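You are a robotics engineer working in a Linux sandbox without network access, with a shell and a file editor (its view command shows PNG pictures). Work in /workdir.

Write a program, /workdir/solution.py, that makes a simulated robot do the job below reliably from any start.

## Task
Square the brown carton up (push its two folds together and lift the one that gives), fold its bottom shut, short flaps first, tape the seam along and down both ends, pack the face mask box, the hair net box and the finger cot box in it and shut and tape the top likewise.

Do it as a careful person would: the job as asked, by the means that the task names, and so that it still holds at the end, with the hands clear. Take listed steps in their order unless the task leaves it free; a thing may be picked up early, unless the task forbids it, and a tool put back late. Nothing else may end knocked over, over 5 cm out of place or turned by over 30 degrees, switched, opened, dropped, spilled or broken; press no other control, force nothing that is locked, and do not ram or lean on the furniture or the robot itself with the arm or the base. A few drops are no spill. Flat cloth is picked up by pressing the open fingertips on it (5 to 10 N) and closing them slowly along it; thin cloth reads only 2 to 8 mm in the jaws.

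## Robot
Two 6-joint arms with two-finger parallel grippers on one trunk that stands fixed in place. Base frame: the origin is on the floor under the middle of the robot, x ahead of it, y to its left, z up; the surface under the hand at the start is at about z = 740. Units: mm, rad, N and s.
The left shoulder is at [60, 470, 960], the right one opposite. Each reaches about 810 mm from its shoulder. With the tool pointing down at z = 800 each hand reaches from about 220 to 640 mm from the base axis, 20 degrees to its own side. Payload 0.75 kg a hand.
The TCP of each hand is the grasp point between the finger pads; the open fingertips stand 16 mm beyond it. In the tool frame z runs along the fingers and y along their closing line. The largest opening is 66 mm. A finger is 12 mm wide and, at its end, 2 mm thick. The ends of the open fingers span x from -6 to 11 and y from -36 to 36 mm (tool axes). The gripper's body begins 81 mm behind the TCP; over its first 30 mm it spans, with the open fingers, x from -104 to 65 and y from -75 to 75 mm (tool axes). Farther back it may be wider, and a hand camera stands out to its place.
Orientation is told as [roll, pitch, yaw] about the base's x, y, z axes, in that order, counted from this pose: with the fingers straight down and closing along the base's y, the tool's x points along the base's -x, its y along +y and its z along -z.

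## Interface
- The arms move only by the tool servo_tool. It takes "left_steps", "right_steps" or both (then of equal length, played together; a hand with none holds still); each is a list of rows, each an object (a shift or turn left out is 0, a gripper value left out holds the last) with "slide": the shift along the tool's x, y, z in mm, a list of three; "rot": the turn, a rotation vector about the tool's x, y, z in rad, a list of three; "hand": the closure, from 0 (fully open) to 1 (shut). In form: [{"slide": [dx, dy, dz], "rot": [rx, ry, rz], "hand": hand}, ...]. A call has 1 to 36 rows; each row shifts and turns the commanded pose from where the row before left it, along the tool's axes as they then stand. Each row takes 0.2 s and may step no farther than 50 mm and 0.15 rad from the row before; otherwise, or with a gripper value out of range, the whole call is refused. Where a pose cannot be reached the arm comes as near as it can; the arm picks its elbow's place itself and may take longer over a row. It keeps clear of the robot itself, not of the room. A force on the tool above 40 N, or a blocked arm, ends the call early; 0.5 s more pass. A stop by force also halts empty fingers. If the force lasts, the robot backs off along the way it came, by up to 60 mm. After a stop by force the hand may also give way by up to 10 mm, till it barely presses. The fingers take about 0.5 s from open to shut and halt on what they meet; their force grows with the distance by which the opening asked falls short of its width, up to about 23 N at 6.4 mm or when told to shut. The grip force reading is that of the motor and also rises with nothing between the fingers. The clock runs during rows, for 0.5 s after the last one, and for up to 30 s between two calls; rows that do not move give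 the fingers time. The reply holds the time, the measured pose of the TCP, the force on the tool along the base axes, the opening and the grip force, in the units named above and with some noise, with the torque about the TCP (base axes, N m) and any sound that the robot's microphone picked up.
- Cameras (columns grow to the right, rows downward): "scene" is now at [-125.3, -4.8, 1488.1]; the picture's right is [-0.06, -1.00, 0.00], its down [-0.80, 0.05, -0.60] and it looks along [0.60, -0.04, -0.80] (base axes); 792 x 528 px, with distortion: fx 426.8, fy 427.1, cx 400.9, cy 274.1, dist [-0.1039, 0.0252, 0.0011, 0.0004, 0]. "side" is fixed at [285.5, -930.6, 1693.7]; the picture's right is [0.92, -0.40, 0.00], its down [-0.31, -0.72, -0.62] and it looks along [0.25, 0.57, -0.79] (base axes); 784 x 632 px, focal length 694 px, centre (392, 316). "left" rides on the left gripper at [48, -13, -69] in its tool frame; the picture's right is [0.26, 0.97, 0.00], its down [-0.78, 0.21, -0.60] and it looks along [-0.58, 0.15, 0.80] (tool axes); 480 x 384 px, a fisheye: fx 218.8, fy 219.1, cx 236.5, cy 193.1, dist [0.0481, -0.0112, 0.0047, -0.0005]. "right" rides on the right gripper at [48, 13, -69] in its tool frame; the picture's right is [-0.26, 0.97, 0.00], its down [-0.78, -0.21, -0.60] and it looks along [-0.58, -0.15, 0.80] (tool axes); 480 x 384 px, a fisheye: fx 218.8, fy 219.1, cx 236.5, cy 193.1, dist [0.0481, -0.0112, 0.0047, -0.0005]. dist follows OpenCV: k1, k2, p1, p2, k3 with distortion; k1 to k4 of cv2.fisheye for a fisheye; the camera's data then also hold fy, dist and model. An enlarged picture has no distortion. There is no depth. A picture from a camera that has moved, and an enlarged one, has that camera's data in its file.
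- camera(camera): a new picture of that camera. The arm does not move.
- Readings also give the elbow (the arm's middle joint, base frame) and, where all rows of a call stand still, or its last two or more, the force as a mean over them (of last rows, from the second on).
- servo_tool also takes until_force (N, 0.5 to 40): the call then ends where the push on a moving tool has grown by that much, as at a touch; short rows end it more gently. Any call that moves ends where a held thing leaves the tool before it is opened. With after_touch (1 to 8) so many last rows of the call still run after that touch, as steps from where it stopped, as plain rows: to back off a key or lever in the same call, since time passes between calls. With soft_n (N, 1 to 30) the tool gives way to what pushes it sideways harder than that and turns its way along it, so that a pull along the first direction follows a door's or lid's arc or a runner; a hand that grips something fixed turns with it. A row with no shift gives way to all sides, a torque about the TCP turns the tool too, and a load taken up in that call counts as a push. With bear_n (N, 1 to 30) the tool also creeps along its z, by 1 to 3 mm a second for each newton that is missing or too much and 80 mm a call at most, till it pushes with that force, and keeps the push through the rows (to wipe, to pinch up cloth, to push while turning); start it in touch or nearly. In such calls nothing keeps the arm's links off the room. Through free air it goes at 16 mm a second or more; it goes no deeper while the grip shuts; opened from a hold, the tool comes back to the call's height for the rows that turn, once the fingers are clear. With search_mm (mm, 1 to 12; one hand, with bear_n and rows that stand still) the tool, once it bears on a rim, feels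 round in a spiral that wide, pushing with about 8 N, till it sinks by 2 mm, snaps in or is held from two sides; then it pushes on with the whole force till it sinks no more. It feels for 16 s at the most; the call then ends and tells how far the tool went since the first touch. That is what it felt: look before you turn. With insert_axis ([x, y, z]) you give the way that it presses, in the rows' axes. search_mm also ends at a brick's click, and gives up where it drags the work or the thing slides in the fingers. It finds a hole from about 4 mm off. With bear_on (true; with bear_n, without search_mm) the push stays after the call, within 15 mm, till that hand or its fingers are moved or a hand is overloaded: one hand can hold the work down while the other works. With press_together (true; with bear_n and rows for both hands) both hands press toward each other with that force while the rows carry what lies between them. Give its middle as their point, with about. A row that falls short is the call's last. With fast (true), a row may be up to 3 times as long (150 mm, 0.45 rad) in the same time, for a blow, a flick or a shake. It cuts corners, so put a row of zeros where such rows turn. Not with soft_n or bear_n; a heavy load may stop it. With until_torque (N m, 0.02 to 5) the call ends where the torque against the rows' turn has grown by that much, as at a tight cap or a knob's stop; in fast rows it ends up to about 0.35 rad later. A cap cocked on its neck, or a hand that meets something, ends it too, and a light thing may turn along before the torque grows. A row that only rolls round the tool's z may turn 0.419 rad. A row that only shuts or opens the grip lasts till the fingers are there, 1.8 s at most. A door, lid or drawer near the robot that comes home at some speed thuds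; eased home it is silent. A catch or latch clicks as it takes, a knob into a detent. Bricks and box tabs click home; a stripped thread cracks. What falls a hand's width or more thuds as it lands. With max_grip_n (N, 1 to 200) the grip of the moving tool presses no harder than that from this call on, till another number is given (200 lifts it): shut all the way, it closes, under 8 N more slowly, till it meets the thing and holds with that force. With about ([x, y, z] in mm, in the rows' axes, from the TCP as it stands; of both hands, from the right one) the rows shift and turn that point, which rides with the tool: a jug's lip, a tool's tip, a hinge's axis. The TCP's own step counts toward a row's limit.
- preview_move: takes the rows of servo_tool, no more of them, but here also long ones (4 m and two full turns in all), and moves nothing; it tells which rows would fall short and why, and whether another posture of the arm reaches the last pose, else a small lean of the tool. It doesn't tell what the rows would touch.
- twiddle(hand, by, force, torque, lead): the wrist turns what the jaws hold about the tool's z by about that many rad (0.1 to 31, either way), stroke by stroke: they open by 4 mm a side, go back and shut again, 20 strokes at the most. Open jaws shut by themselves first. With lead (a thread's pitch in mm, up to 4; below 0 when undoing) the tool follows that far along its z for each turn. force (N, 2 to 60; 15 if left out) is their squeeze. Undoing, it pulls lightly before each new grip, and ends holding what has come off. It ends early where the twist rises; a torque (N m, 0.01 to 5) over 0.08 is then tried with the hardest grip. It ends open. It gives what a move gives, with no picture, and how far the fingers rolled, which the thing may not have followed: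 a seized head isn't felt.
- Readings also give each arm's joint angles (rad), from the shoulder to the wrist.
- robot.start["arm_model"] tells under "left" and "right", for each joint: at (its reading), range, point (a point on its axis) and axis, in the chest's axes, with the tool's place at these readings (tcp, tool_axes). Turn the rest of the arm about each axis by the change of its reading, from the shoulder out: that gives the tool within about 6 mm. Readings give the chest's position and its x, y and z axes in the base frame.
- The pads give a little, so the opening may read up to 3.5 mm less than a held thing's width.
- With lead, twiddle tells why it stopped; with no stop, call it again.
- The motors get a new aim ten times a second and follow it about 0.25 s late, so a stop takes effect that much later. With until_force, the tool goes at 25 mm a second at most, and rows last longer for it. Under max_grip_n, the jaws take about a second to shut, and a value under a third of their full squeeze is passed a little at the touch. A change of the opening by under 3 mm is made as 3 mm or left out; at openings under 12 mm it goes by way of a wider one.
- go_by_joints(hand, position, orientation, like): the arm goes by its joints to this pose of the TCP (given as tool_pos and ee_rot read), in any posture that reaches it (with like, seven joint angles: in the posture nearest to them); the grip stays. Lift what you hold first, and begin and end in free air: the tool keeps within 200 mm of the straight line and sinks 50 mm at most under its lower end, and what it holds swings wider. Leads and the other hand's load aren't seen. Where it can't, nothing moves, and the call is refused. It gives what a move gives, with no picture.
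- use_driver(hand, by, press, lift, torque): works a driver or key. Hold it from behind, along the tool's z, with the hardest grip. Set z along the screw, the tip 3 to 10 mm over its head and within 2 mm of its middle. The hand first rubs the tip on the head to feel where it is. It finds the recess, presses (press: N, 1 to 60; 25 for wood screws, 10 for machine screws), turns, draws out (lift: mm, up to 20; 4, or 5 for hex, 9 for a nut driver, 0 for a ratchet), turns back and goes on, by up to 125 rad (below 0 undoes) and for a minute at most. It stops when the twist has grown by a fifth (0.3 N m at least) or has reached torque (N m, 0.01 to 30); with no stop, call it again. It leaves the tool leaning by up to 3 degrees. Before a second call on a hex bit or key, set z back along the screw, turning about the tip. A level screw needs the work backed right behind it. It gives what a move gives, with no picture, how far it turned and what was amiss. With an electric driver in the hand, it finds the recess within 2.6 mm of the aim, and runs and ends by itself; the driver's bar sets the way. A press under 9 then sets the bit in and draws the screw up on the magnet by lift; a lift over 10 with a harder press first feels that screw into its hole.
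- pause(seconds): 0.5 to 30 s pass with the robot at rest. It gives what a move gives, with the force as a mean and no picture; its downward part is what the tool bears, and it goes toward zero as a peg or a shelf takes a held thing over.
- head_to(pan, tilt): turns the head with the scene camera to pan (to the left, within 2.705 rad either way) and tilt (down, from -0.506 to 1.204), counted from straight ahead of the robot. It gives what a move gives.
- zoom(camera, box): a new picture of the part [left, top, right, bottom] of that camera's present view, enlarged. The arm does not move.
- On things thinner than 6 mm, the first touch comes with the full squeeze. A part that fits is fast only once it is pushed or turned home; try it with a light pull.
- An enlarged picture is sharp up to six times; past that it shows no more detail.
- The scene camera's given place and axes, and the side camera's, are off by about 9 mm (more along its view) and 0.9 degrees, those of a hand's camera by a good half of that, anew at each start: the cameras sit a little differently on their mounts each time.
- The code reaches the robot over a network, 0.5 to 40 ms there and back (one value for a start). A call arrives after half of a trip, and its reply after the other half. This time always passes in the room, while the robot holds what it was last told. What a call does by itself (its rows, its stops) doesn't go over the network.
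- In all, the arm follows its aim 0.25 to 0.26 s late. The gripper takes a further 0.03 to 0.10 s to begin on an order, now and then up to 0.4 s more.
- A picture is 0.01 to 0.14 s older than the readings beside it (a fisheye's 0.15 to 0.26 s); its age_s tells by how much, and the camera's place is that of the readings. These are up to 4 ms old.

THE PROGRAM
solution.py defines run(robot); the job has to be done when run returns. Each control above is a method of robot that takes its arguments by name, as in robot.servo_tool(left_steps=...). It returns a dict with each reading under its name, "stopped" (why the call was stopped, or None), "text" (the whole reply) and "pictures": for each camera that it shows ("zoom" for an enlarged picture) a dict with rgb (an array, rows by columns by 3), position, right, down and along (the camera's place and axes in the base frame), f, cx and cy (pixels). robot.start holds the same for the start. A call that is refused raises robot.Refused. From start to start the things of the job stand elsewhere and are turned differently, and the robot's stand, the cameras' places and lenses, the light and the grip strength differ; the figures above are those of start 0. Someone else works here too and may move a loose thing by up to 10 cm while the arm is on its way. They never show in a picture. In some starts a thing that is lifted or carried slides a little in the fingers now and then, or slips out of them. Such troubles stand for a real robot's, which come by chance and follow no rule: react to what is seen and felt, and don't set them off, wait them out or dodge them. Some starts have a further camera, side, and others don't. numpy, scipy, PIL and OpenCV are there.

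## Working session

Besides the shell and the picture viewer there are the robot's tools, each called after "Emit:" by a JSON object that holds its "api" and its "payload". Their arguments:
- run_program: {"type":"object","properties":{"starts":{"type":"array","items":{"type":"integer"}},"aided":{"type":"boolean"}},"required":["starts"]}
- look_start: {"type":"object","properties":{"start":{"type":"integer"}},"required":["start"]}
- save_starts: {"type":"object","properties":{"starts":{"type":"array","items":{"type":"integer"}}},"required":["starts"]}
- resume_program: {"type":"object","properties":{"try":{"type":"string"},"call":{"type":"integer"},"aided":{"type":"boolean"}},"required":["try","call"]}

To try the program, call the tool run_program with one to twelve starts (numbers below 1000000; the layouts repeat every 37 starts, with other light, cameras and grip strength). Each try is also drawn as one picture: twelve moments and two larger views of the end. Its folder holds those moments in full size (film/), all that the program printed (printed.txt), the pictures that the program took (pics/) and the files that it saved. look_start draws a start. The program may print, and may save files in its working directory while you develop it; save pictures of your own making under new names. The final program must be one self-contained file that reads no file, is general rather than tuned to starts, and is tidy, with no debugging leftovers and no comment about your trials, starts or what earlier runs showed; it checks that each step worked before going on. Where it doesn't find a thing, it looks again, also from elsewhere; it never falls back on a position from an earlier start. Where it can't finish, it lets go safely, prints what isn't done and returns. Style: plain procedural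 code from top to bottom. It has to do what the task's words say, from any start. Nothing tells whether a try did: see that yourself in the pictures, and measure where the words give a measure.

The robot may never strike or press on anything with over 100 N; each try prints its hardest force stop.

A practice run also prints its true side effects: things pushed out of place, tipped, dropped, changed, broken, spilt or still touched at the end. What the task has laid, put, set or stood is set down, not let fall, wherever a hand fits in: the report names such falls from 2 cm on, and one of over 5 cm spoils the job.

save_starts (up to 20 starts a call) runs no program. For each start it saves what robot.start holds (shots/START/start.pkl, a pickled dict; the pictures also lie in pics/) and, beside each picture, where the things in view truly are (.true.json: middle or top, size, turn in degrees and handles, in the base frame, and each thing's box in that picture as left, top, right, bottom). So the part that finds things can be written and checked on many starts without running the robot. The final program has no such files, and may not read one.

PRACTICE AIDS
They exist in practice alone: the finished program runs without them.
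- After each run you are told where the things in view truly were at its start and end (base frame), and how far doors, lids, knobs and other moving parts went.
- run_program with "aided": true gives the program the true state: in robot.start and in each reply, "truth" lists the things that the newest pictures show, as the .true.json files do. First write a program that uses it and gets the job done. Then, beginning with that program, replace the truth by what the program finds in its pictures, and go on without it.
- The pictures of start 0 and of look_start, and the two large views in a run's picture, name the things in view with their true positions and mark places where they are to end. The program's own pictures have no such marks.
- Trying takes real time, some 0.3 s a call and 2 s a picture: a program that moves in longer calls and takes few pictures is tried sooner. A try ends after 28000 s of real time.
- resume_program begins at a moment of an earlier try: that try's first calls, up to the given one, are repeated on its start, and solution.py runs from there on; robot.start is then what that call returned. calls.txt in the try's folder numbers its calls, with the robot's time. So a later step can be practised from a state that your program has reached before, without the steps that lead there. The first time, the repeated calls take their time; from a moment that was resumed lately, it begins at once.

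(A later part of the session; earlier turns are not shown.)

```bash
cd /workdir && cat dev/v.py dev/c1.py dev/dbg.py tools/calmod.py tools/vt1.py mk.sh
```

```text
# ---------------------------------------------------------------- pictures

TINTS = {'card': (51, 32, 0.135), 'tape': (58, 11, 0.47), 'red': (0, 22, 0.45),
         'face mask': (221, 28, 0.3), 'hair net': (291, 30, 0.3), 'finger cot': (81, 11, 0.42)}
CORNERS = vec(*[(i, j, k) for i in (-1, 1) for j in (-1, 1) for k in (-1, 1)])


def corners(block):
    return block[0] + CORNERS * block[2] @ block[1]


def project(pic, P):
    """Pixels of base-frame points in a picture."""
    d = (P - pic['position']) @ np.array([pic['right'], pic['down'], pic['along']]).T
    xy, k = d[..., :2] / np.maximum(d[..., 2:], 5), pic.get('dist')
    if pic.get('model') == 'fisheye':
        r = np.linalg.norm(d[..., :2], axis=-1, keepdims=True) + 1e-9
        t = np.arctan2(r, d[..., 2:])
        xy = d[..., :2] / r * t * np.polyval([*k[::-1], 1], t * t)
    elif k is not None:
        xy = xy * np.polyval([k[1], k[0], 1], (xy * xy).sum(-1, keepdims=True))
    return xy * (pic['f'], pic.get('fy', pic['f'])) + (pic['cx'], pic['cy'])


def rays(pic, uv):
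    """Directions of the pixels of an undistorted picture."""
    return (uv - vec(pic['cx'], pic['cy'])) / pic['f'] @ np.array([pic['right'], pic['down']]) + pic['along']


def on_level(pic, uv, z):
    d = rays(pic, uv)
    return pic['position'] + d * (z - pic['position'][2]) / d[..., 2:]


def moved(pic, x):
    """A camera shifted by x[:3] and turned by x[3:] degrees."""
    R = rotm(np.radians(x[3:]))
    return dict(pic, position=pic['position'] + x[:3], **{k: R @ pic[k] for k in ('right', 'down', 'along')})


def sampled(pic, image, P):
    """An image's values at the points P, of shape (rows, columns, 3); zero outside it."""
    return cv2.remap(image, project(pic, P).astype(np.float32), None, cv2.INTER_LINEAR)


def table_grid(xs, ys, z=TABLE):
    return np.dstack([*np.meshgrid(xs, ys, indexing='ij'), np.full((len(xs), len(ys)), z)])


def table_colour(pic):
    """The colour of the table, which is the palest wide thing in view."""
    rgb = sampled(pic, pic['rgb'], table_grid(np.arange(340, 680, 8), np.arange(-750, 150, 8))).reshape(-1, 3)
    rgb = rgb[rgb[:, 2] > 25]
    return np.median(rgb[rgb[:, 2] >= np.percentile(rgb[:, 2], 80)], axis=0)


def developed(pic, white, spheres):
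    """Adds hue, chroma and lightness against the table, and where the robot doesn't block the view."""
    rgb = cv2.GaussianBlur(pic['rgb'].astype(np.float32), (0, 0), 1.0) / np.float32(white) + 0.05
    u, v = np.log(rgb[..., 0] / rgb[..., 1]), np.log(rgb[..., 1] / rgb[..., 2])
    pic = dict(pic, hue=np.degrees(np.arctan2(v, u)), chroma=np.hypot(u, v), light=rgb.max(2))
    arms = np.zeros(u.shape, np.uint8)
    for ball in spheres:
        d = ball[:3] - pic['position']
        if d @ pic['along'] > ball[3]:
            cv2.circle(arms, np.int32(project(pic, ball[:3])), int(pic['f'] * ball[3] * np.linalg.norm(d) / (d @ pic['along']) ** 2), 1, -1)
    hidden = (arms > 0) & (pic['light'] < 0.68) & (tinted(pic, 'card') < 0.3) & (pic['chroma'] < 0.3) | (pic['rgb'].max(2) == 0)
    plate = painted(pic, [vec(*[(x, y, 865) for x in (20, 150) for y in (-720, 720)])]) if pic['position'][0] < 0 else 0
    pic['clear'] = 1 - cv2.dilate(np.float32(hidden | (plate > 0)), np.ones((5, 5)))
    return pic


def tinted(pic, *names):
    """How surely each pixel has one of the named colours."""
    found = 0
    for hue, spread, chroma in (TINTS[name] for name in names):
        near = np.abs((pic['hue'] - hue + 180) % 360 - 180) < spread
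        found = np.maximum(found, near * np.clip((pic['chroma'] / chroma - 0.65) / 0.7, 0, 1))
    return np.float32(found)


def look(points):
    """An enlarged picture of the scene camera round the points."""
    u = project(S['head'], points)
    box = np.clip([u.min(0) - 8, u.max(0) + 8], 0, S['head']['rgb'].shape[1::-1])
    pic = take(S['robot'].zoom(camera='scene', box=box.ravel().astype(int).tolist()))['pictures']['zoom']
    spheres = np.vstack([balls(h, joints(h)) for h in HANDS]) + vec(0, 0, 0, 22)
    return developed(moved(pic, S['scene']), S['white'], spheres)


def hand_view(hand, raw):
    """A hand camera's picture without its distortion, centred a little ahead of the fingertips."""
    p, R = read_pose(hand)
    A = frame(R @ vec(-0.3, 0, 0.95), y=-R[:, 0])
    pic = dict(position=raw['position'], right=A[:, 0], down=A[:, 1], along=A[:, 2], f=250.0, cx=352.0, cy=192.0)
    pic['rgb'] = sampled(raw, raw['rgb'], raw['position'] + rays(pic, np.dstack(np.meshgrid(np.arange(704), np.arange(448)))))
    fingers = np.vstack([np.linspace((2, s * 34, 16, 14), (2, s * 50, -45, 34), 8) for s in (-1, 1)])
    fingers[:, :3] = p + fingers[:, :3] @ R.T
    return developed(pic, table_colour(raw), fingers)


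# ---------------------------------------------------------------- fitting shapes to pictures

def painted(pic, solids, covers=()):
    """The silhouette of convex solids, each given by its corners, less that of others in front of them."""
    image = np.zeros(pic['rgb'].shape[:2], np.uint8)
    for group, shade in ((solids, 1), (covers, 0)):
        for P in group:
            cv2.fillConvexPoly(image, cv2.convexHull(np.int32(project(pic, P) * 8)), shade, shift=3)
    return np.float32(image)


def shrunk(image, by):
    return cv2.resize(image, (image.shape[1] // by, image.shape[0] // by), interpolation=cv2.INTER_AREA)


def fit(pic, seen, draw, x0, spread, levels=(16, 8, 4, 2)):
    """Changes x till draw(x) covers what is seen; spread tells how far each number is expected to be off.
    Returns x, how well each number is pinned down, and the share of the silhouette's rim that disagrees."""
    x, spread = vec(*x0), vec(*spread)

    def misfit(x, by):
        return cv2.GaussianBlur(shrunk((draw(x) - seen) * pic['clear'], by), (5, 5), 1.0).ravel()

    for by in levels:
        for _ in range(4):
            J = np.array([misfit(x + d, by) - misfit(x - d, by) for d in np.diag(spread * by / 60)]) * (30 / by)
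            weight = J @ J.T * by / 4
            change = np.linalg.solve(weight + np.eye(len(x)), -J @ misfit(x, by) * by / 4 - (x - x0) / spread)
            x += change * spread
            if np.abs(change).max() < by / 150:
                break
    shape = draw(x)
    inner, outer = (op(shape, np.ones((17, 17))) - op(shape, np.ones((7, 7))) for op in (cv2.erode, cv2.dilate))
    rim = (outer - inner) * pic['clear']
    return x, weight / np.outer(spread, spread), ((rim * np.abs(shape - seen)).sum() + 50) / (rim.sum() + 50)


def seek(pic, seen, draw, x0, z, yaws):
    """The shift along the table and the turn, of x0's first three numbers, that best lay draw(x) over what is seen."""
    small, tried = shrunk((2 * seen - 1) * pic['clear'], 6), []
    h, w = small.shape
    for yaw in yaws:
        x = vec(*x0[:2], x0[2] + yaw, *x0[3:])
        shape = shrunk(draw(x), 6)
        score = cv2.matchTemplate(np.pad(small, ((h // 2,), (w // 2,))), shape, cv2.TM_CCORR)
        _, best, _, at = cv2.minMaxLoc(score)
        x[:2] = on_level(pic, project(pic, vec(*x[:2], z)) + (at - vec(w // 2, h // 2)) * 6, z)[:2]
        tried.append((best * (1 - abs(yaw) / 4000), x))
    return max(tried, key=lambda t: t[0])[1]


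def carton_solids(c, e, across, shear, upper, lower):
    """Walls and flaps round a middle. The flaps' angles go left, right, front, back; the upper ones lie toward e x across."""
    up, d, solids = np.cross(e, across), e * cos(shear) + across * sin(shear), []
    walls = ((-d, -e * 120, 85, 47), (d, e * 120, 85, 47), (e, -d * 85, 120, 51), (-e, d * 85, 120, 51))
    for (along, mid, length, half), *folds in zip(walls, upper, lower):
        out = np.cross(along, up)
        mid = c + mid + out * 1.75
        solids.append(corners(slab(mid, [along, up, out], (length, half, 1.75))))
        for end, deg in zip((up, -up), folds):
            flap = end * cos(deg) - out * sin(deg)
            solids.append(corners(slab(mid + end * half + flap * 43, [along, flap, end * sin(deg) + out * cos(deg)], (length - 3, 43, 1.75))))
    return solids


def lying_solids(x, y, yaw, shear=2, creased=0):
    return carton_solids(vec(x, y, TABLE + 3.5 + 85 * sin(shear)), heading(yaw), Z, shear, (creased, 0, 0, 0), (0, 0, 0, 0))

def viewpoints(hand, c, count=9):
    """Joint angles, as unlike each other as can be, from which a hand's camera sees the flat carton."""
    rng, blocks, found = np.random.default_rng(1), list(S['things'].values()), []
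    for _ in range(6000):
        p = c + rng.uniform((-220, -260, 170), (150, 330, 330))
        R = frame(unit(c - p) + rng.normal(0, 0.25, 3), y=rng.normal(0, 1, 3))
        q = arm_joints(hand, p, R)
        if margin(q) > 0.15 and q[4] > 0.4 and abs(q[3]) < 1.6 and abs(q[5]) < 2.4 and R @ vec(-0.25, 0, 0.97) @ unit(c - p - R @ vec(48, 0, -69)) > 0.97:
            if gap_to(balls(hand, q), blocks) > 50:
                found.append(q)
    found, chosen = np.array(found), [S['q'][hand]]
    print(hand, len(found))
    for _ in range(count):
        chosen.append(found[np.linalg.norm((found[:, None] - chosen) * vec(3, 2, 2, 1.5, 2, 0.7), axis=2).min(1).argmax()])
    way = [chosen.pop(0)]
    while chosen:
        way.append(chosen.pop(int(np.argmin([np.abs(q - way[-1]).max() for q in chosen]))))
    return way[1:]


def park(hand):
    travel(hand, reaching(hand, vec(340, 560 * SIDE[hand], 1060), 0), rest=1)


def test(robot):
    begin(robot)
    S['things']['clutter'] = upright((450, 0, TABLE), X, (300, 900, 70))
    for h in HANDS:
        jump(h, joints(h))
    for h in HANDS:
        park(h)
    take(robot.head_to(pan=-0.17, tilt=0.9))
    full = snap('scene')
    D = {'full': full, 'truth': truth(), 'last': {k: v for k, v in S['last'].items() if k != 'pictures'}, 'wrist': []}
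    c = true_carton()[0] * vec(1, 1, 0) + Z * TABLE

    def zoomed(P):
        u = project(full, P)
        lo, hi = np.maximum(u.min(0), 0), np.minimum(u.max(0), (792, 528))
        return snap('scene', [*lo, *hi])

    def around(p, r):
        return vec(*[p + vec(i * r, j * r, k) for i in (-1, 1) for j in (-1, 1) for k in (0, 60)])

    D['table'] = zoomed(vec(*[(x, y, z) for x in (170, 720) for y in (-800, 420) for z in (740, 800)]))
    D['carton'] = zoomed(around(c, 250))
    if 'DRY' not in globals():
        D['tray'] = zoomed(around(vec(*truth('hair net box')['centre'][:2], TABLE), 170))
        D['gun'] = zoomed(around(vec(*truth('red tape gun')['centre'][:2], TABLE), 180))
    for h in HANDS:
        for k, q in enumerate(viewpoints(h, c, 10)):
            travel(h, q, rest=3)
            pic = snap(h, [30, 0, 450, 300])
            D['wrist'].append((h, joints(h), read_pose(h), width(h), pic, snap(h) if k < 1 else None))
        park(h)
        D['after_' + h] = zoomed(around(c, 250))
    D['truth2'] = truth()
    pickle.dump(D, open('data.pkl', 'wb'))

import pickle, os
LOG = []
np.set_printoptions(suppress=True, linewidth=200)
CAL = {11: {'left': ([-2.5, 3.5, 3.8, -.6, .4, 0], [-.76, .08, -.77, 1.17, 2.25, 2.62]), 'right': ([.3, .1, -8, -.1, .2, -.1], [-.15, -.21, .19, .71, -.04, -4.69])},
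       36: {'left': ([5, -.9, -1.4, -.1, -.5, .1], [.33, .66, -.87, -.75, .37, -.86]), 'right': ([2.5, 4.1, -8.2, 0, -.4, 0], [.53, -.33, .62, -.02, -1.82, 2.93])},
       33: {'left': ([.4, 1.7, -4.4, .1, -.7, -.1], [-1.18, -.37, -.09, 3.51, .57, -.05]), 'right': ([-3, 5.2, 3.2, .6, -.2, .1], [2.34, -.94, 1.34, -5.34, -2.64, 1.6])}}


def use_cal(n):
    for h in HANDS:
        S['mount'][h], S['bias'][h] = vec(*CAL[n][h][0]), np.radians(CAL[n][h][1])
        resync(h)


def log_reply(r):
    S['n'] = S.get('n', 0) + 1
    LOG.append(({k: v for k, v in r.items() if k != 'pictures'}, None, pickle.dumps({k: v for k, v in S.items() if k not in ('robot', 'last', 'pics', 'truth')})))
    if 'truth' in r:
        S['truth'] = r['truth']
        S.setdefault('known', {}).update({t['name']: t for t in r['truth']})
    for x in r.get('text', '').split('\n'):
        if 'out of reach' in x:
            print('REACH', S['n'], x[:5], x[x.find('(row'):][:70])
    if r.get('stopped'):
        print('STOP', S['n'], r['stopped'])
    for k in r:
        if 'heard' in k or 'short' in k:
            print('[%s]' % (r[k] if k == 'heard' else k), end='')


def snap(cam, box=None):
    r = take(S['robot'].camera(camera=cam) if box is None else S['robot'].zoom(camera=cam, box=[int(v) for v in box]))
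    return r['pictures'][cam if box is None else 'zoom']


def truth(name=None):
    t = {x['name'].replace('brown carton ', ''): x for x in S.get('truth') or S['robot'].start.get('truth', [])}
    return t if name is None else t.get(name)


def angles():
    t = truth()
    return ' '.join('%s=%.0f' % (''.join(w[0] for w in n.split()[:2]), x['now']) for n, x in sorted(t.items()) if 'now' in x)


def st(tag, hands=HANDS):
    out = '%d %s' % (S.get('n', 0), tag)
    for h in hands:
        p, R = pose(h)
        out += ' | %s p%s e%s r%.1f F%s w%.0f' % (h[0], np.round(p).astype(int), np.round(p - aim(h)[0]).astype(int), np.degrees(np.linalg.norm(rotv(R @ aim(h)[1].T))), np.round(force(h)).astype(int), width(h))
    print(' '.join(out.split()).replace('[ ', '['))


def save_log():
    pickle.dump(LOG, open('log.pkl', 'wb'))


def view(c, half=170, cam='side'):
    if 'cam_' + cam not in S:
        S['cam_' + cam] = {k: v for k, v in (S['robot'].start.get('pictures', {}).get(cam) or snap(cam)).items() if k != 'rgb'}
    u = project(S['cam_' + cam], c)
    return snap(cam, [max(0, u[0] - half), max(0, u[1] - half * 0.8), min(784, u[0] + half), min(632 if cam == 'side' else 528, u[1] + half * 0.8)])


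def restore(robot):
    import base64
    S.update(pickle.loads(base64.b64decode(STATE)))
    S['robot'], S['last'] = robot, robot.start
    if 'left_tool_pos' not in robot.start:
        S['last'] = pickle.loads(base64.b64decode(LAST))


def run(robot):
    try:
        test(robot)
    except Failed as why:
        print('FAILED', why)
    finally:
        save_log()



def true_carton():
    """Centre, axes (left to right, front to back, top to bottom), shear, flap angles from the truth."""
    t = truth()
    shear = next(t[n]['now'] if n != 'back wall' else 180 - t[n]['now'] for n in ('left wall', 'right wall', 'back wall') if n in t)
    d = vec(math.cos(math.radians(shear)), math.sin(math.radians(shear)), 0)
    A, B = [], []
    for name, along, mid, half in (('front', X, -d * 85, 51), ('right', d, X * 120, 47), ('back', -X, d * 85, 51), ('left', -d, -X * 120, 47)):
        mid = mid + np.cross(along, Z) * 1.75
        if name + ' wall' in t:
            A.append(mid); B.append(t[name + ' wall']['centre'])
        for end, s in (('top', -1), ('bottom', 1)):
            if '%s %s flap' % (name, end) in t:
                A.append(mid + Z * s * half); B.append(t['%s %s flap' % (name, end)]['pivot'])
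    A, B = np.array(A), np.array(B, float)
    R = Rotation.align_vectors(B - B.mean(0), A - A.mean(0))[0].as_matrix()
    return B.mean(0) - R @ A.mean(0), R, shear


def cs():
    c, R, shear = true_carton()
    t = truth()
    f = lambda end: '/'.join('%.0f' % t['%s %s flap' % (n, end)]['now'] if '%s %s flap' % (n, end) in t else '-' for n in ('left', 'right', 'front', 'back'))
    return 'c%s yaw%.0f e_z%.2f b%s sh%.0f B%s T%s' % (c.round().astype(int), math.degrees(math.atan2(R[1, 0], R[0, 0])), R[2, 0], R[:, 2].round(2), shear, f('bottom'), f('top'))


def short():
    s = cs()
    return s[:s.index('e_z')] + s[s.index('sh'):]


def stand():
    """Centre and level axes of the standing carton, e towards the right and a away from the robot."""
    c, C, th = true_carton()
    e = unit(C[:, 0] * vec(1, 1, 0))
    e = e if e[1] < 0 else -e
    return c, e, np.cross(Z, e)


def note(tag, hands=()):
    try:
        s = short()
    except Exception:
        s = ''
    st(tag + ' ' + s, hands)


def start_aided(robot, n):
    begin(robot); use_cal(n)
    S['known'] = {t['name']: t for t in robot.start['truth']}
    if 'red tape gun' not in S['known']:
        S['known']['red tape gun'] = {'centre': [373, -550, 765], 'handles': [[279, -567, 769]]}
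    for h in HANDS:
        jump(h, joints(h))
    find_all()
import pickle,sys
exec(open('/workdir/tools/pic.py').read())
np.set_printoptions(suppress=True,linewidth=160)
def axes(hand,q):
    s=-SIDE[hand]; sh=vec(60,470*SIDE[hand],960); R0=rotm(Z*s*q[0]); R1=R0@rotm(Y*q[1]); el=sh+R1@vec(59.55,0,300)
    R2=R1@rotm(Y*(q[2]-math.pi/2)); wr=el+R2@vec(300,0,0); R3=R2@rotm(X*s*q[3]); R4=R3@rotm(Y*q[4])
    return [Z*s,R0[:,1],R0[:,1],R2[:,0]*s,R3[:,1],R4[:,0]*s],[sh,sh,el,wr,wr,wr]
def grav(hand,q):
    A,P=axes(hand,q); sh,el,wr,p,R=arm_points(hand,q)
    M=[(0.8,sh*.3+el*.7,1),(0.73,el*.45+wr*.55,2),(0.12,wr+R[:,2]*45,4),(0.6,p+R@vec(-10,0,-100),5)]
    return np.array([sum(np.dot(A[j],np.cross(c-P[j],-Z*9.81*m)) for m,c,k in M if k>=j)/1000 for j in range(6)])
def test(rows,terms,show=True):
    h=rows[0][0]; G=np.array([grav(h,r[1]) for r in rows])
    feats=[terms(r[1],g) for r,g in zip(rows,G)]; n=feats[0].shape[1]
    def res(x,raw=False):
        out=[]
        for r,F in zip(rows,feats):
            _,q,ps,pic,xm,H=r[:6]
            p0,R0=arm_points(h,q)[3:]; p,R=arm_points(h,q+np.radians(F@x[6:]))[3:]
            cl=ps[1].T@(pic['position']-ps[0]); dR=R@R0.T
            e=np.r_[(p-p0)+dR@ps[1]@(cl+x[:3])-ps[1]@cl, np.degrees(rotv(dR@ps[1]@rotm(np.radians(x[3:6]))@ps[1].T))]-xm
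            L=np.linalg.cholesky(np.linalg.inv(np.linalg.inv(H)*.15+np.diag([.3,.3,.3,.005,.005,.005])))
            out.append(e if raw else L.T@e)
        return np.array(out) if raw else np.r_[np.ravel(out),x[:3]/4,x[3:6]/.5,x[6:]/3]
    r=least_squares(res,np.zeros(6+n),loss='soft_l1'); e=res(r.x,True)
    if show: print(h,'cost %.0f'%r.cost,'mount',r.x[:6].round(1),'par',r.x[6:].round(2),'med',np.median(np.abs(e),0).round(2))
    return r.x,e,G
if __name__=='__main__':
  for run in sys.argv[1:]:
    D=pickle.load(open(f'runs/{run}/calfit.pkl','rb'))
    for h in HANDS:
        rows=[r for r in D if r[0]==h and r[6]>60 and r[6]>.75*r[7]]; print(run,len(rows))
        test(rows,lambda q,g:np.eye(6))
        test(rows,lambda q,g:np.c_[np.eye(6),np.diag(g)[:,1:]])
        test(rows,lambda q,g:np.c_[np.eye(6),np.diag(g)[:,1:],np.diag(np.tanh(g/.03))[:,3:]])
import pickle,glob,json,time
exec(open('/workdir/tools/pic.py').read())
exec(open('/workdir/tools/mont.py').read().split("if __name__")[0])
np.set_printoptions(suppress=True,linewidth=200,precision=2)
def overlay(pic,shape,seen=None):
    im=pic['rgb'][:,:,::-1].copy(); im[pic['clear']<.5]//=2; im[pic['clear']<.5,0]+=60
    if seen is not None: im[cv2.Canny(np.uint8(seen>.5)*255,50,150)>0]=(0,0,255)
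    im[cv2.Canny(np.uint8(shape>.5)*255,50,150)>0]=(0,255,0); return im
def arr(p):
    for k in ('position','right','down','along'): p[k]=np.array(p[k],float)
    return p
def flat_truth(n):
    T={}
    for f in glob.glob(f'/workdir/shots/{n%37}/pics/*.true.json'):
        for t in json.load(open(f))['things']: T[t['name']]=t
    lw,bw=vec(*T['brown carton left wall']['centre']),vec(*T['brown carton back wall']['centre'])
    return lw+unit(bw-lw)*120,azimuth(bw-lw),T
#!/bin/bash
cd /workdir; cat dev/base.py dev/v.py dev/dbg.py "$@" > solution.py; python3 -m py_compile solution.py
```

```bash
cd /workdir && cat dev/s1.py dev/s2.py dev/aid.py dev/t1.py
```

```text
# ---------------------------------------------------------------- squaring up and standing

NOTHING = np.zeros(3)


def touch_table(hand, at):
    """Lowers shut fingertips on the table; returns how much higher than reckoned they stand."""
    go(hand, shifted(at, Z * 8))
    go(hand, shifted(at, -Z * 2), step=4, rest=2, push=-Z * 4)
    p, R = pose(hand)
    return min((p + R @ vec(x, y, 16))[2] for x in (-3.5, 8.5) for y in (-2, 2)) - TABLE


def drag(c, e, c2, e2):
    """Slides the flat carton by the open fingertips of the right hand."""
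    yaw = (azimuth(e2) - azimuth(e) + 180) % 360 - 180
    n = unit((vec(60, -470, 0) - (c + c2) / 2) * vec(1, 1, 0))

    def on(t, z):
        return tip(c + (c2 - c) * t + Z * z, lean(turn(Z, yaw * (t - 0.5)) @ n, 0))

    travel('right', on(0, 70), grip=66)
    go('right', on(0, 22))
    go('right', on(0, 12), step=5, rest=1, push=-Z * 8)
    go('right', on(1, 12), step=12, spin=0.06, rest=2)
    go('right', on(1, 16), rest=1, push=NOTHING)
    go('right', on(1, 70))


def square_up(c, e):
    """Pushes the folds together, lifts the right one till the tube stands square, and keeps hold of it there."""
    a, fold = np.cross(Z, e), c - e * 205

    def slant(d, deg):
        return frame(d * sin(deg) - Z * cos(deg), x=-a)

    def stop(s, z, deg=24):
        return tip(fold + e * (s - 2) + Z * z, slant(e, deg))

    def hook(s, z):
        R = slant(-e, 10)
        return tip(fold + e * s + Z * (z + lift), R, (2.5, 33 * np.sign(R[:, 1] @ e), 16))

    def strut(deg, newtons):
        return {'left': e * (newtons * cos(deg) + 1) - Z * 2, 'right': -newtons * (e * cos(deg) + Z * sin(deg))}

    travel('right', tip(fold + e * 428 + Z * 60, slant(-e, 10)), grip=0)
    lift = touch_table('right', tip(fold + e * 428, slant(-e, 10)))
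    note('touch %.1f' % lift)
    go('right', tip(fold + e * 428 + Z * 35, slant(-e, 10)), push=NOTHING)
    travel('left', stop(-12, 70), grip=0)
    move([stop(-12, 25)], [hook(420, 35)], grip={'right': 66})
    move([stop(-10, 5)], [hook(418, 15)], step=8)
    move([stop(-8, 1)], [hook(416, 11)], step=3, rest=1, push={'left': -Z * 2})
    settle('right', within=1.0)
    move([stop(0, 1)], [hook(410, 11)], step=3, rest=1)
    move([stop(0, 1)], [hook(410, 11)], rest=2, push=strut(0, 15)); note('pressed', HANDS)
    move([stop(0, 1)], [hook(410, 26)], step=4, rest=2); note('lifted', HANDS)
    last = vec(7, 0, 24)
    for deg, shift, tilt, newtons in ((20, 0, 24, 10), (35, 0, 24, 6), (60, 30, 30, 2), (75, 65, 40, 2), (93, 65, 44, 2)):
        way = np.linspace(last, (deg, shift, tilt), 4)[1:]
        move([stop(s - 2 * (d > 35), 1.5, t) for d, s, t in way], [hook(s + 240 + 170 * cos(d), 4.5 + 170 * sin(d)) for d, s, t in way],
             step=10, push=strut(deg, newtons))
        last = way[-1]; note('arc %d' % deg)
    go('right', aim('right'), rest=1, push=strut(93, 13)['right'])
    go('left', stop(49, 3, 38), stop(37, 8, 32), stop(37, 50, 40), stop(-40, 110, 55), step=20, push=NOTHING)
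    for angles, newtons in (((105,), 6), ((112, 118), 3), ((105, 94), 4)):
        go('right', *[hook(305 + 170 * cos(d), 4.5 + 170 * sin(d)) for d in angles], step=10, push=-Z * newtons - e); note('over')
    go('right', aim('right'), rest=1, push=-Z * 14)
    return fold + e * 185 + Z * 88.5


def lock_square(c, e):
    """Creases the left bottom flap of the lying tube inward, which keeps the tube from falling flat again."""
    a = np.cross(Z, e)
    S['things']['carton'] = upright(c, e, (128, 137, 90))

    def on(deg, off):
        out, swing = -e * cos(deg) - a * sin(deg), np.interp(deg, (0, 45, 90), (0, 10, 35))
        return tip(c - e * 121.75 - a * 47 + (e * sin(deg) - a * cos(deg)) * 68 + out * off + Z * 15, lean(-e * cos(swing) - a * sin(swing), 75))

    travel('left', on(0, 40))
    go('left', on(0, 15))
    go('left', *[on(d, 4) for d in (0, 15, 30, 45)], step=15, push=(e + a) * 2.5)
    go('left', *[on(d, 4) for d in (60, 75, 90)], step=12, rest=2, push=a * 4.5); note('locked', HANDS)
    go('left', *[on(d, 10) for d in (70, 50, 25, 0)], on(0, 40), step=25, push=NOTHING)
    go('right', shifted(aim('right'), Z * 30), step=8, push=NOTHING)
    go('right', shifted(aim('right'), Z * 40 + e * 60)); note('free')


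def turn_over(choices, p, e, p2, e2, height):
    """Squeezes the end walls, turns the carton in the air and sets it down. Each hand's choices give its axes along the way."""
    def hold(hand, axes, p, e, t, gap=0):
        R, d = axes(e, t), e * SIDE[hand]
        return tip(p - d * (123.5 + gap), R, (2.5 + np.clip(R[:, 0] @ d * 30, -6, 6), 0, 16))

    def play(stations, newtons=None, **options):
        way = {h: [hold(h, chosen[h], *s) for s in stations] for h in HANDS}
        move(**way, push=None if newtons is None else {h: stations[-1][1] * SIDE[h] * newtons for h in HANDS}, **options)

    up, up2 = vec(*p[:2], height), vec(*p2[:2], height)
    air = [(up + (up2 - up) * t, unit(e + (e2 - e) * t), t) for t in np.linspace(0, 1, 13)]
    chosen = {}
    for h in HANDS:
        tried = [slack(h, [hold(h, axes, *s) for s in [(p, e, 0, 35)] + air + [(p2, e2, 1, 45)]]) for axes in choices[h]]
        k = int(np.argmax([min(t[0], 0.25) for t in tried])); print(h, k, np.round([t[0] for t in tried], 2))
        if tried[k][0] < 0.03:
            raise Failed('the %s arm cannot turn the carton here' % h)
        chosen[h] = choices[h][k]
        travel(h, tried[k][1])
    play([(p, e, 0, 12)])
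    settle(*HANDS)
    play([(p, e, 0)], step=5, rest=1); note('near', HANDS)
    play([(p, e, 0)], 9, rest=2); note('pinch', HANDS)
    play(air[:1], step=15); note('up')
    for k in (1, 5, 9):
        play(air[k:k + 4], 9, step=15, spin=0.1)
    note('rolled ' + cs()[:60], HANDS)
    play([(p2 + Z * 25, e2, 1)], step=15)
    play([(p2 - Z * 2, e2, 1)], step=6, rest=1); note('low', HANDS)
    play([(p2 - Z * 2, e2, 1, 3)], 0, rest=2)
    play([(p2 + Z * 10, e2, 1, 45)], step=10); note('free')


def stand_up(c, e, skew, c2, e2):
    """Stands the lying tube on its top flaps."""
    def rolling(hand, first):
        return lambda e, t: turn(e, first - 90 * t) @ lean(-e * SIDE[hand], 90)

    choices = {'left': [rolling('left', first) for first in (90, 60)], 'right': [rolling('right', first) for first in (90, 60, 30, 0, -20)]}
    move([aim('left')], [aim('right')], grip={'left': 60, 'right': 60})
    turn_over(choices, c + Z * 40 + e * skew * 40 / 170, e, c2 + np.cross(Z, e2) * 40, e2, 955)

# ---------------------------------------------------------------- shutting one end

def on_flap(c, e, n, deg, r, off=0):
    """A point on the flap of the wall that faces n, folded in by deg: r from its crease and off above its middle plane."""
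    crease = c + n * 121.75 + Z * 47 if abs(n @ e) > 0.5 else c + n * 86.75 + Z * 51
    return crease + (Z * cos(deg) - n * sin(deg)) * r + (n * cos(deg) + Z * sin(deg)) * off


def swing_flap(hand, place, n, angles, newtons, most):
    """Pushes the flap of the wall that faces n through the angles, with more force where the hand lags behind."""
    for first, deg in zip(angles, angles[1:]):
        way = -n * cos(deg) - Z * sin(deg)
        go(hand, *[place(d) for d in np.linspace(first, deg, 3)], step=10, rest=1, push=way * newtons)
        for _ in range(4):
            lag = (aim(hand)[0] - pose(hand)[0]) @ way
            if lag < 5 or newtons >= most:
                break
            newtons = min(most, newtons + 0.25 * lag)
            go(hand, aim(hand), rest=1, push=way * newtons)
        newtons += 0.25 * min(lag, 0); note('swing %d %.1f lag %.0f' % (deg, newtons, lag))
        if lag > 15:
            raise Failed('a flap does not fold')


def caging(c, e, h, tilt=0, opening=3.5):
    """The right hand astride the back flap, its inner fingertip h above the crease."""
    a, M = np.cross(Z, e), turn(e, tilt)
    return in_line('right', on_flap(c, e, a, 0, 0) + e * 62 + M @ (Z * h - a * (opening / 2 - 1.75)), M @ -a)


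def fold_short_flaps(c, e, creased):
    """Folds both short flaps and leans the back flap over them. Ends with the right hand holding the back flap."""
    a = np.cross(Z, e)
    S['things']['carton'] = upright(c, e, (126, 90, 137))

    def right(deg, off):
        return tip(on_flap(c, e, e, deg, np.interp(deg, (0, 45), (62, 70)), off) - a * 52, turn(e, -22) @ lean(e, np.interp(deg, (0, 90), (30, 0))))

    def left(deg, off, across=-8):
        return reaching('left', on_flap(c, e, -e, deg, 56 + 8 * (across > 0), off) + a * across, 50)

    pinch = tip(on_flap(c, e, -a, 0, 61) - e * 60, lean(-e, 40))
    travel('left', backed(pinch, 70), grip=30)
    travel('right', shifted(right(0, 40), Z * 30), grip=0)
    go('left', backed(pinch, 40))
    settle('left')
    go('left', pinch, step=10, rest=1)
    jaws('left', 0, max_grip_n=200); note('pinched', ['left'])
    go('right', right(0, 15))
    swing_flap('right', lambda deg: right(deg, 5), e, (0, 20, 50, 80, 108), 4, 9)
    go('right', *[right(d, 8) for d in (85, 65, 45)], step=20, push=NOTHING)
    go('right', (vec(*right(45, 8)[0][:2], caging(c, e, 102)[0][2]), lean(e, 0)), caging(c, e, 102), grip=30)
    settle('right')
    go('right', caging(c, e, 58), step=12, rest=1)
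    jaws('right', 0, max_grip_n=200); note('back', ['right'])
    jaws('left', 40)
    go('left', backed(pinch, 80))
    if not creased:
        go('left', left(0, 45, 0), left(0, 30, 50), left(0, 15, 50), grip=0)
        swing_flap('left', lambda deg: left(deg, 5, 50), -e, (0, 20, 50, 78), 3.5, 9)
        go('left', *[left(d, 8, 50) for d in (60, 40, 25)], step=20, push=NOTHING)
    go('left', shifted(left(30, 25), Z * 30 * creased), grip=16)
    go('left', left(30, 10))
    go('left', *[left(d, 4) for d in np.linspace(40, 92, 7)], step=12, rest=2, push=-Z * 6); note('left', ['left'])
    go('right', caging(c, e, 58, 0, 24), grip=30, rest=2)
    go('right', caging(c, e, -6, 0, 24), step=8, rest=2, push=-Z * 4); note('cage', ['right'])
    go('right', *[caging(c, e, -6, t, 24) for t in np.linspace(7, 56, 8)], spin=0.07, rest=1, push=-Z * 6); note('tilt', ['right'])
    go('left', left(80, 8), left(80, 15), shifted(left(80, 15), Z * 20), step=10, push=NOTHING)
    go('left', shifted(left(80, 15), Z * 90 - e * 120)); note('off')


def fold_long_flaps(c, e):
    """Brings the back flap down, then the front flap. Ends with the left fingers pressing on both."""
    a = np.cross(Z, e)

    def nip(deg, out=0):
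        return tip(on_flap(c, e, a, deg, 62) - e * (101 + out), frame(e, x=a * sin(deg) - Z * cos(deg)))

    def leaving(r):
        return in_line('right', on_flap(c, e, a, 43, r, -4) + e * 62, turn(e, 36) @ -a)

    def press(deg, off):
        return tip(on_flap(c, e, a, deg, 54, off) + e * 5, lean(-a, 0))

    def front(deg, off):
        return reaching('left', on_flap(c + slid, e, -a, deg, np.interp(deg, (40, 90), (70, 62)), off) + a * 31 - e * 72, 50)

    travel('left', nip(43, 70), grip=44)
    go('left', nip(43, 35))
    settle('left')
    go('left', nip(43), step=10, rest=1)
    jaws('left', 0); note('nip', ['left'])
    go('right', leaving(10), step=8, spin=0.08, push=NOTHING, grip=40)
    go('right', leaving(60), leaving(120), step=15); note('out')
    go('left', *[nip(d) for d in (50, 60, 70, 78)], spin=0.08, rest=2); note('rolled', ['left'])
    S['things']['carton'] = upright(c, e, (126, 90, 80))
    S['things']['flap'] = upright(c - a * 87 + Z * 94, e, (120, 10, 46))
    travel('right', shifted(press(80, 10), Z * 70))
    go('right', press(80, 15))
    settle('right')
    go('right', press(80, 2), step=6, rest=1, push=-Z * 5); note('on', ['right'])
    jaws('left', 10)
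    go('left', nip(78, 40), step=10)
    go('right', press(90, 2), step=6, rest=1, push=-Z * 17); note('down', ['right'])
    slid = (pose('right')[0] - aim('right')[0]) * vec(1, 1, 0)
    go('left', nip(60, 80))
    travel('left', shifted(front(0, 28), Z * 30 - e * 100), grip=60)
    go('left', shifted(front(0, 28), Z * 30 - e * 75), front(0, 28))
    go('left', front(0, 6), step=10)
    swing_flap('left', lambda deg: front(deg, 2), -a, (0, 12, 30, 50, 70, 86), 6.5, 13)
    go('left', front(90, 2), rest=2, push=-Z * 16); note('straddle', ['left'])
    go('right', shifted(press(90, 2), Z * 60), step=10, push=NOTHING); note('away')
    del S['things']['flap']
    S['things']['carton'] = upright(vec(*c[:2], TABLE), e, (126, 90, c[2] + 55 - TABLE))

def known(name):
    return S['known'][name]


def find_flat():
    c, C, th = true_carton()
    e = unit(C[:, 0] * vec(1, 1, 0))
    c = c * vec(1, 1, 0) + Z * TABLE
    S['things']['carton'] = upright(c, e, (207, 137, 14))
    return c, e


def find_tube(c, e, *state):
    c, C, th = true_carton()
    e2 = unit(C[:, 0] * vec(1, 1, 0))
    back = C @ vec(cos(th), sin(th), 0) * 170
    side = np.cross(Z, e) + Z
    return c, e2, (back @ e2) * np.sign(back @ side)


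def find_gun():
    t = known('red tape gun')
    d = vec(*t['centre']) - t['handles'][0]
    u = heading(azimuth(d) - 10.3)
    hub = vec(*t['handles'][0][:2], 769) + u * 127.5 + np.cross(Z, u) * 27
    S['things']['gun'] = upright(hub - u * 35 - np.cross(Z, u) * 7, u, (155, 63, 26))
    return hub, u


def find_box(name):
    t = known(name + ' box')
    S['things'][name] = upright(t['centre'], heading(t['yaw']), vec(*t['size']) / 2)
    return vec(*t['centre']), heading(t['yaw'])


def find_all():
    find_flat(); find_gun()
    for name in ('face mask', 'hair net', 'finger cot'):
        find_box(name)
    t = known('order tray')
    S['things']['tray'] = upright(t['centre'], heading(t['yaw']), vec(*t['size']) / 2)


def find_held_gun():
    if 'DRY' in globals():
        return
    snap('scene')
    t = truth('red tape gun')
    p, R = pose('right')
    d = unit(vec(*t['centre']) - t['handles'][0])
    w = unit(np.cross(d, R[:, 1]))
    u = turn(w, -10.25) @ d
    G = np.column_stack([u, np.cross(w, u), w])
    hub = (vec(*t['centre']) + t['handles'][0]) / 2 + G @ vec(80.5, 18.5, 0)
    hold_gun(R.T @ (hub - p), R.T @ G)
    print('gun', gun_state())


def gun_state():
    o, M = S['gun']
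    return 'th%.0f psi%.0f tcp%s' % (math.degrees(math.atan2(-M[0, 0], M[2, 0])), math.degrees(math.asin(M[1, 0])), (-M.T @ o).round())


def gnote(c, e, st):
    t = truth('red tape gun')
    if 'DRY' in globals() or not t:
        return
    keep = S['gun']
    p, R = pose('right')
    d = unit(vec(*t['centre']) - t['handles'][0])
    w = unit(np.cross(d, R[:, 1]))
    u = turn(w, -10.25) @ d
    G = np.column_stack([u, np.cross(w, u), w])
    hub = (vec(*t['centre']) + t['handles'][0]) / 2 + G @ vec(80.5, 18.5, 0)
    S['gun'] = R.T @ (hub - p), R.T @ G
    B = np.array([e, np.cross(Z, e), Z])
    cc = true_carton()[0]
    print(S['n'], *np.round(st).astype(int), '>', *(B @ (hub + G @ ROLLER - c - Z * 52.75)).round().astype(int), gun_state().split(' tcp')[0], 'c', *(B @ (cc - c)).round().astype(int)[:2])
    S['gun'] = keep


def bnote(tag, name, hand):
    t = truth(name + ' box')
    out = tag
    if t:
        p, R = pose(hand)
        out += ' b%s in%s' % (vec(*t['centre']).astype(int), (R.T @ (t['centre'] - p)).round().astype(int))
    try:
        out += ' ' + short()[:28]
    except Exception:
        pass
    print(S['n'], ' '.join(out.split()), 'F%s w%.0f' % (force(hand).round().astype(int), width(hand)))

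def test(robot):
    start_aided(robot, 11)
    c, e = find_flat()
    c2, e2 = vec(380, -215, TABLE), heading(-97)
    drag(c, e, c2, e2); note('dragged')
    c, e = (c2, e2) if 'DRY' in globals() else find_flat()
    S['things']['carton'] = upright(c, e, (207, 137, 14))
    c = square_up(c, e); note('up %s' % c.round())
    lock_square(c if 'DRY' in globals() else find_tube(c, e)[0], e)
    if 'DRY' not in globals():
        c, e, skew = find_tube(c, e)
    else:
        skew = 15
    view(c, 170)
    w, e2 = vec(385, -210, 876), heading(-62)
    stand_up(c, e, skew, w, e2)
    view(w, 170)
```

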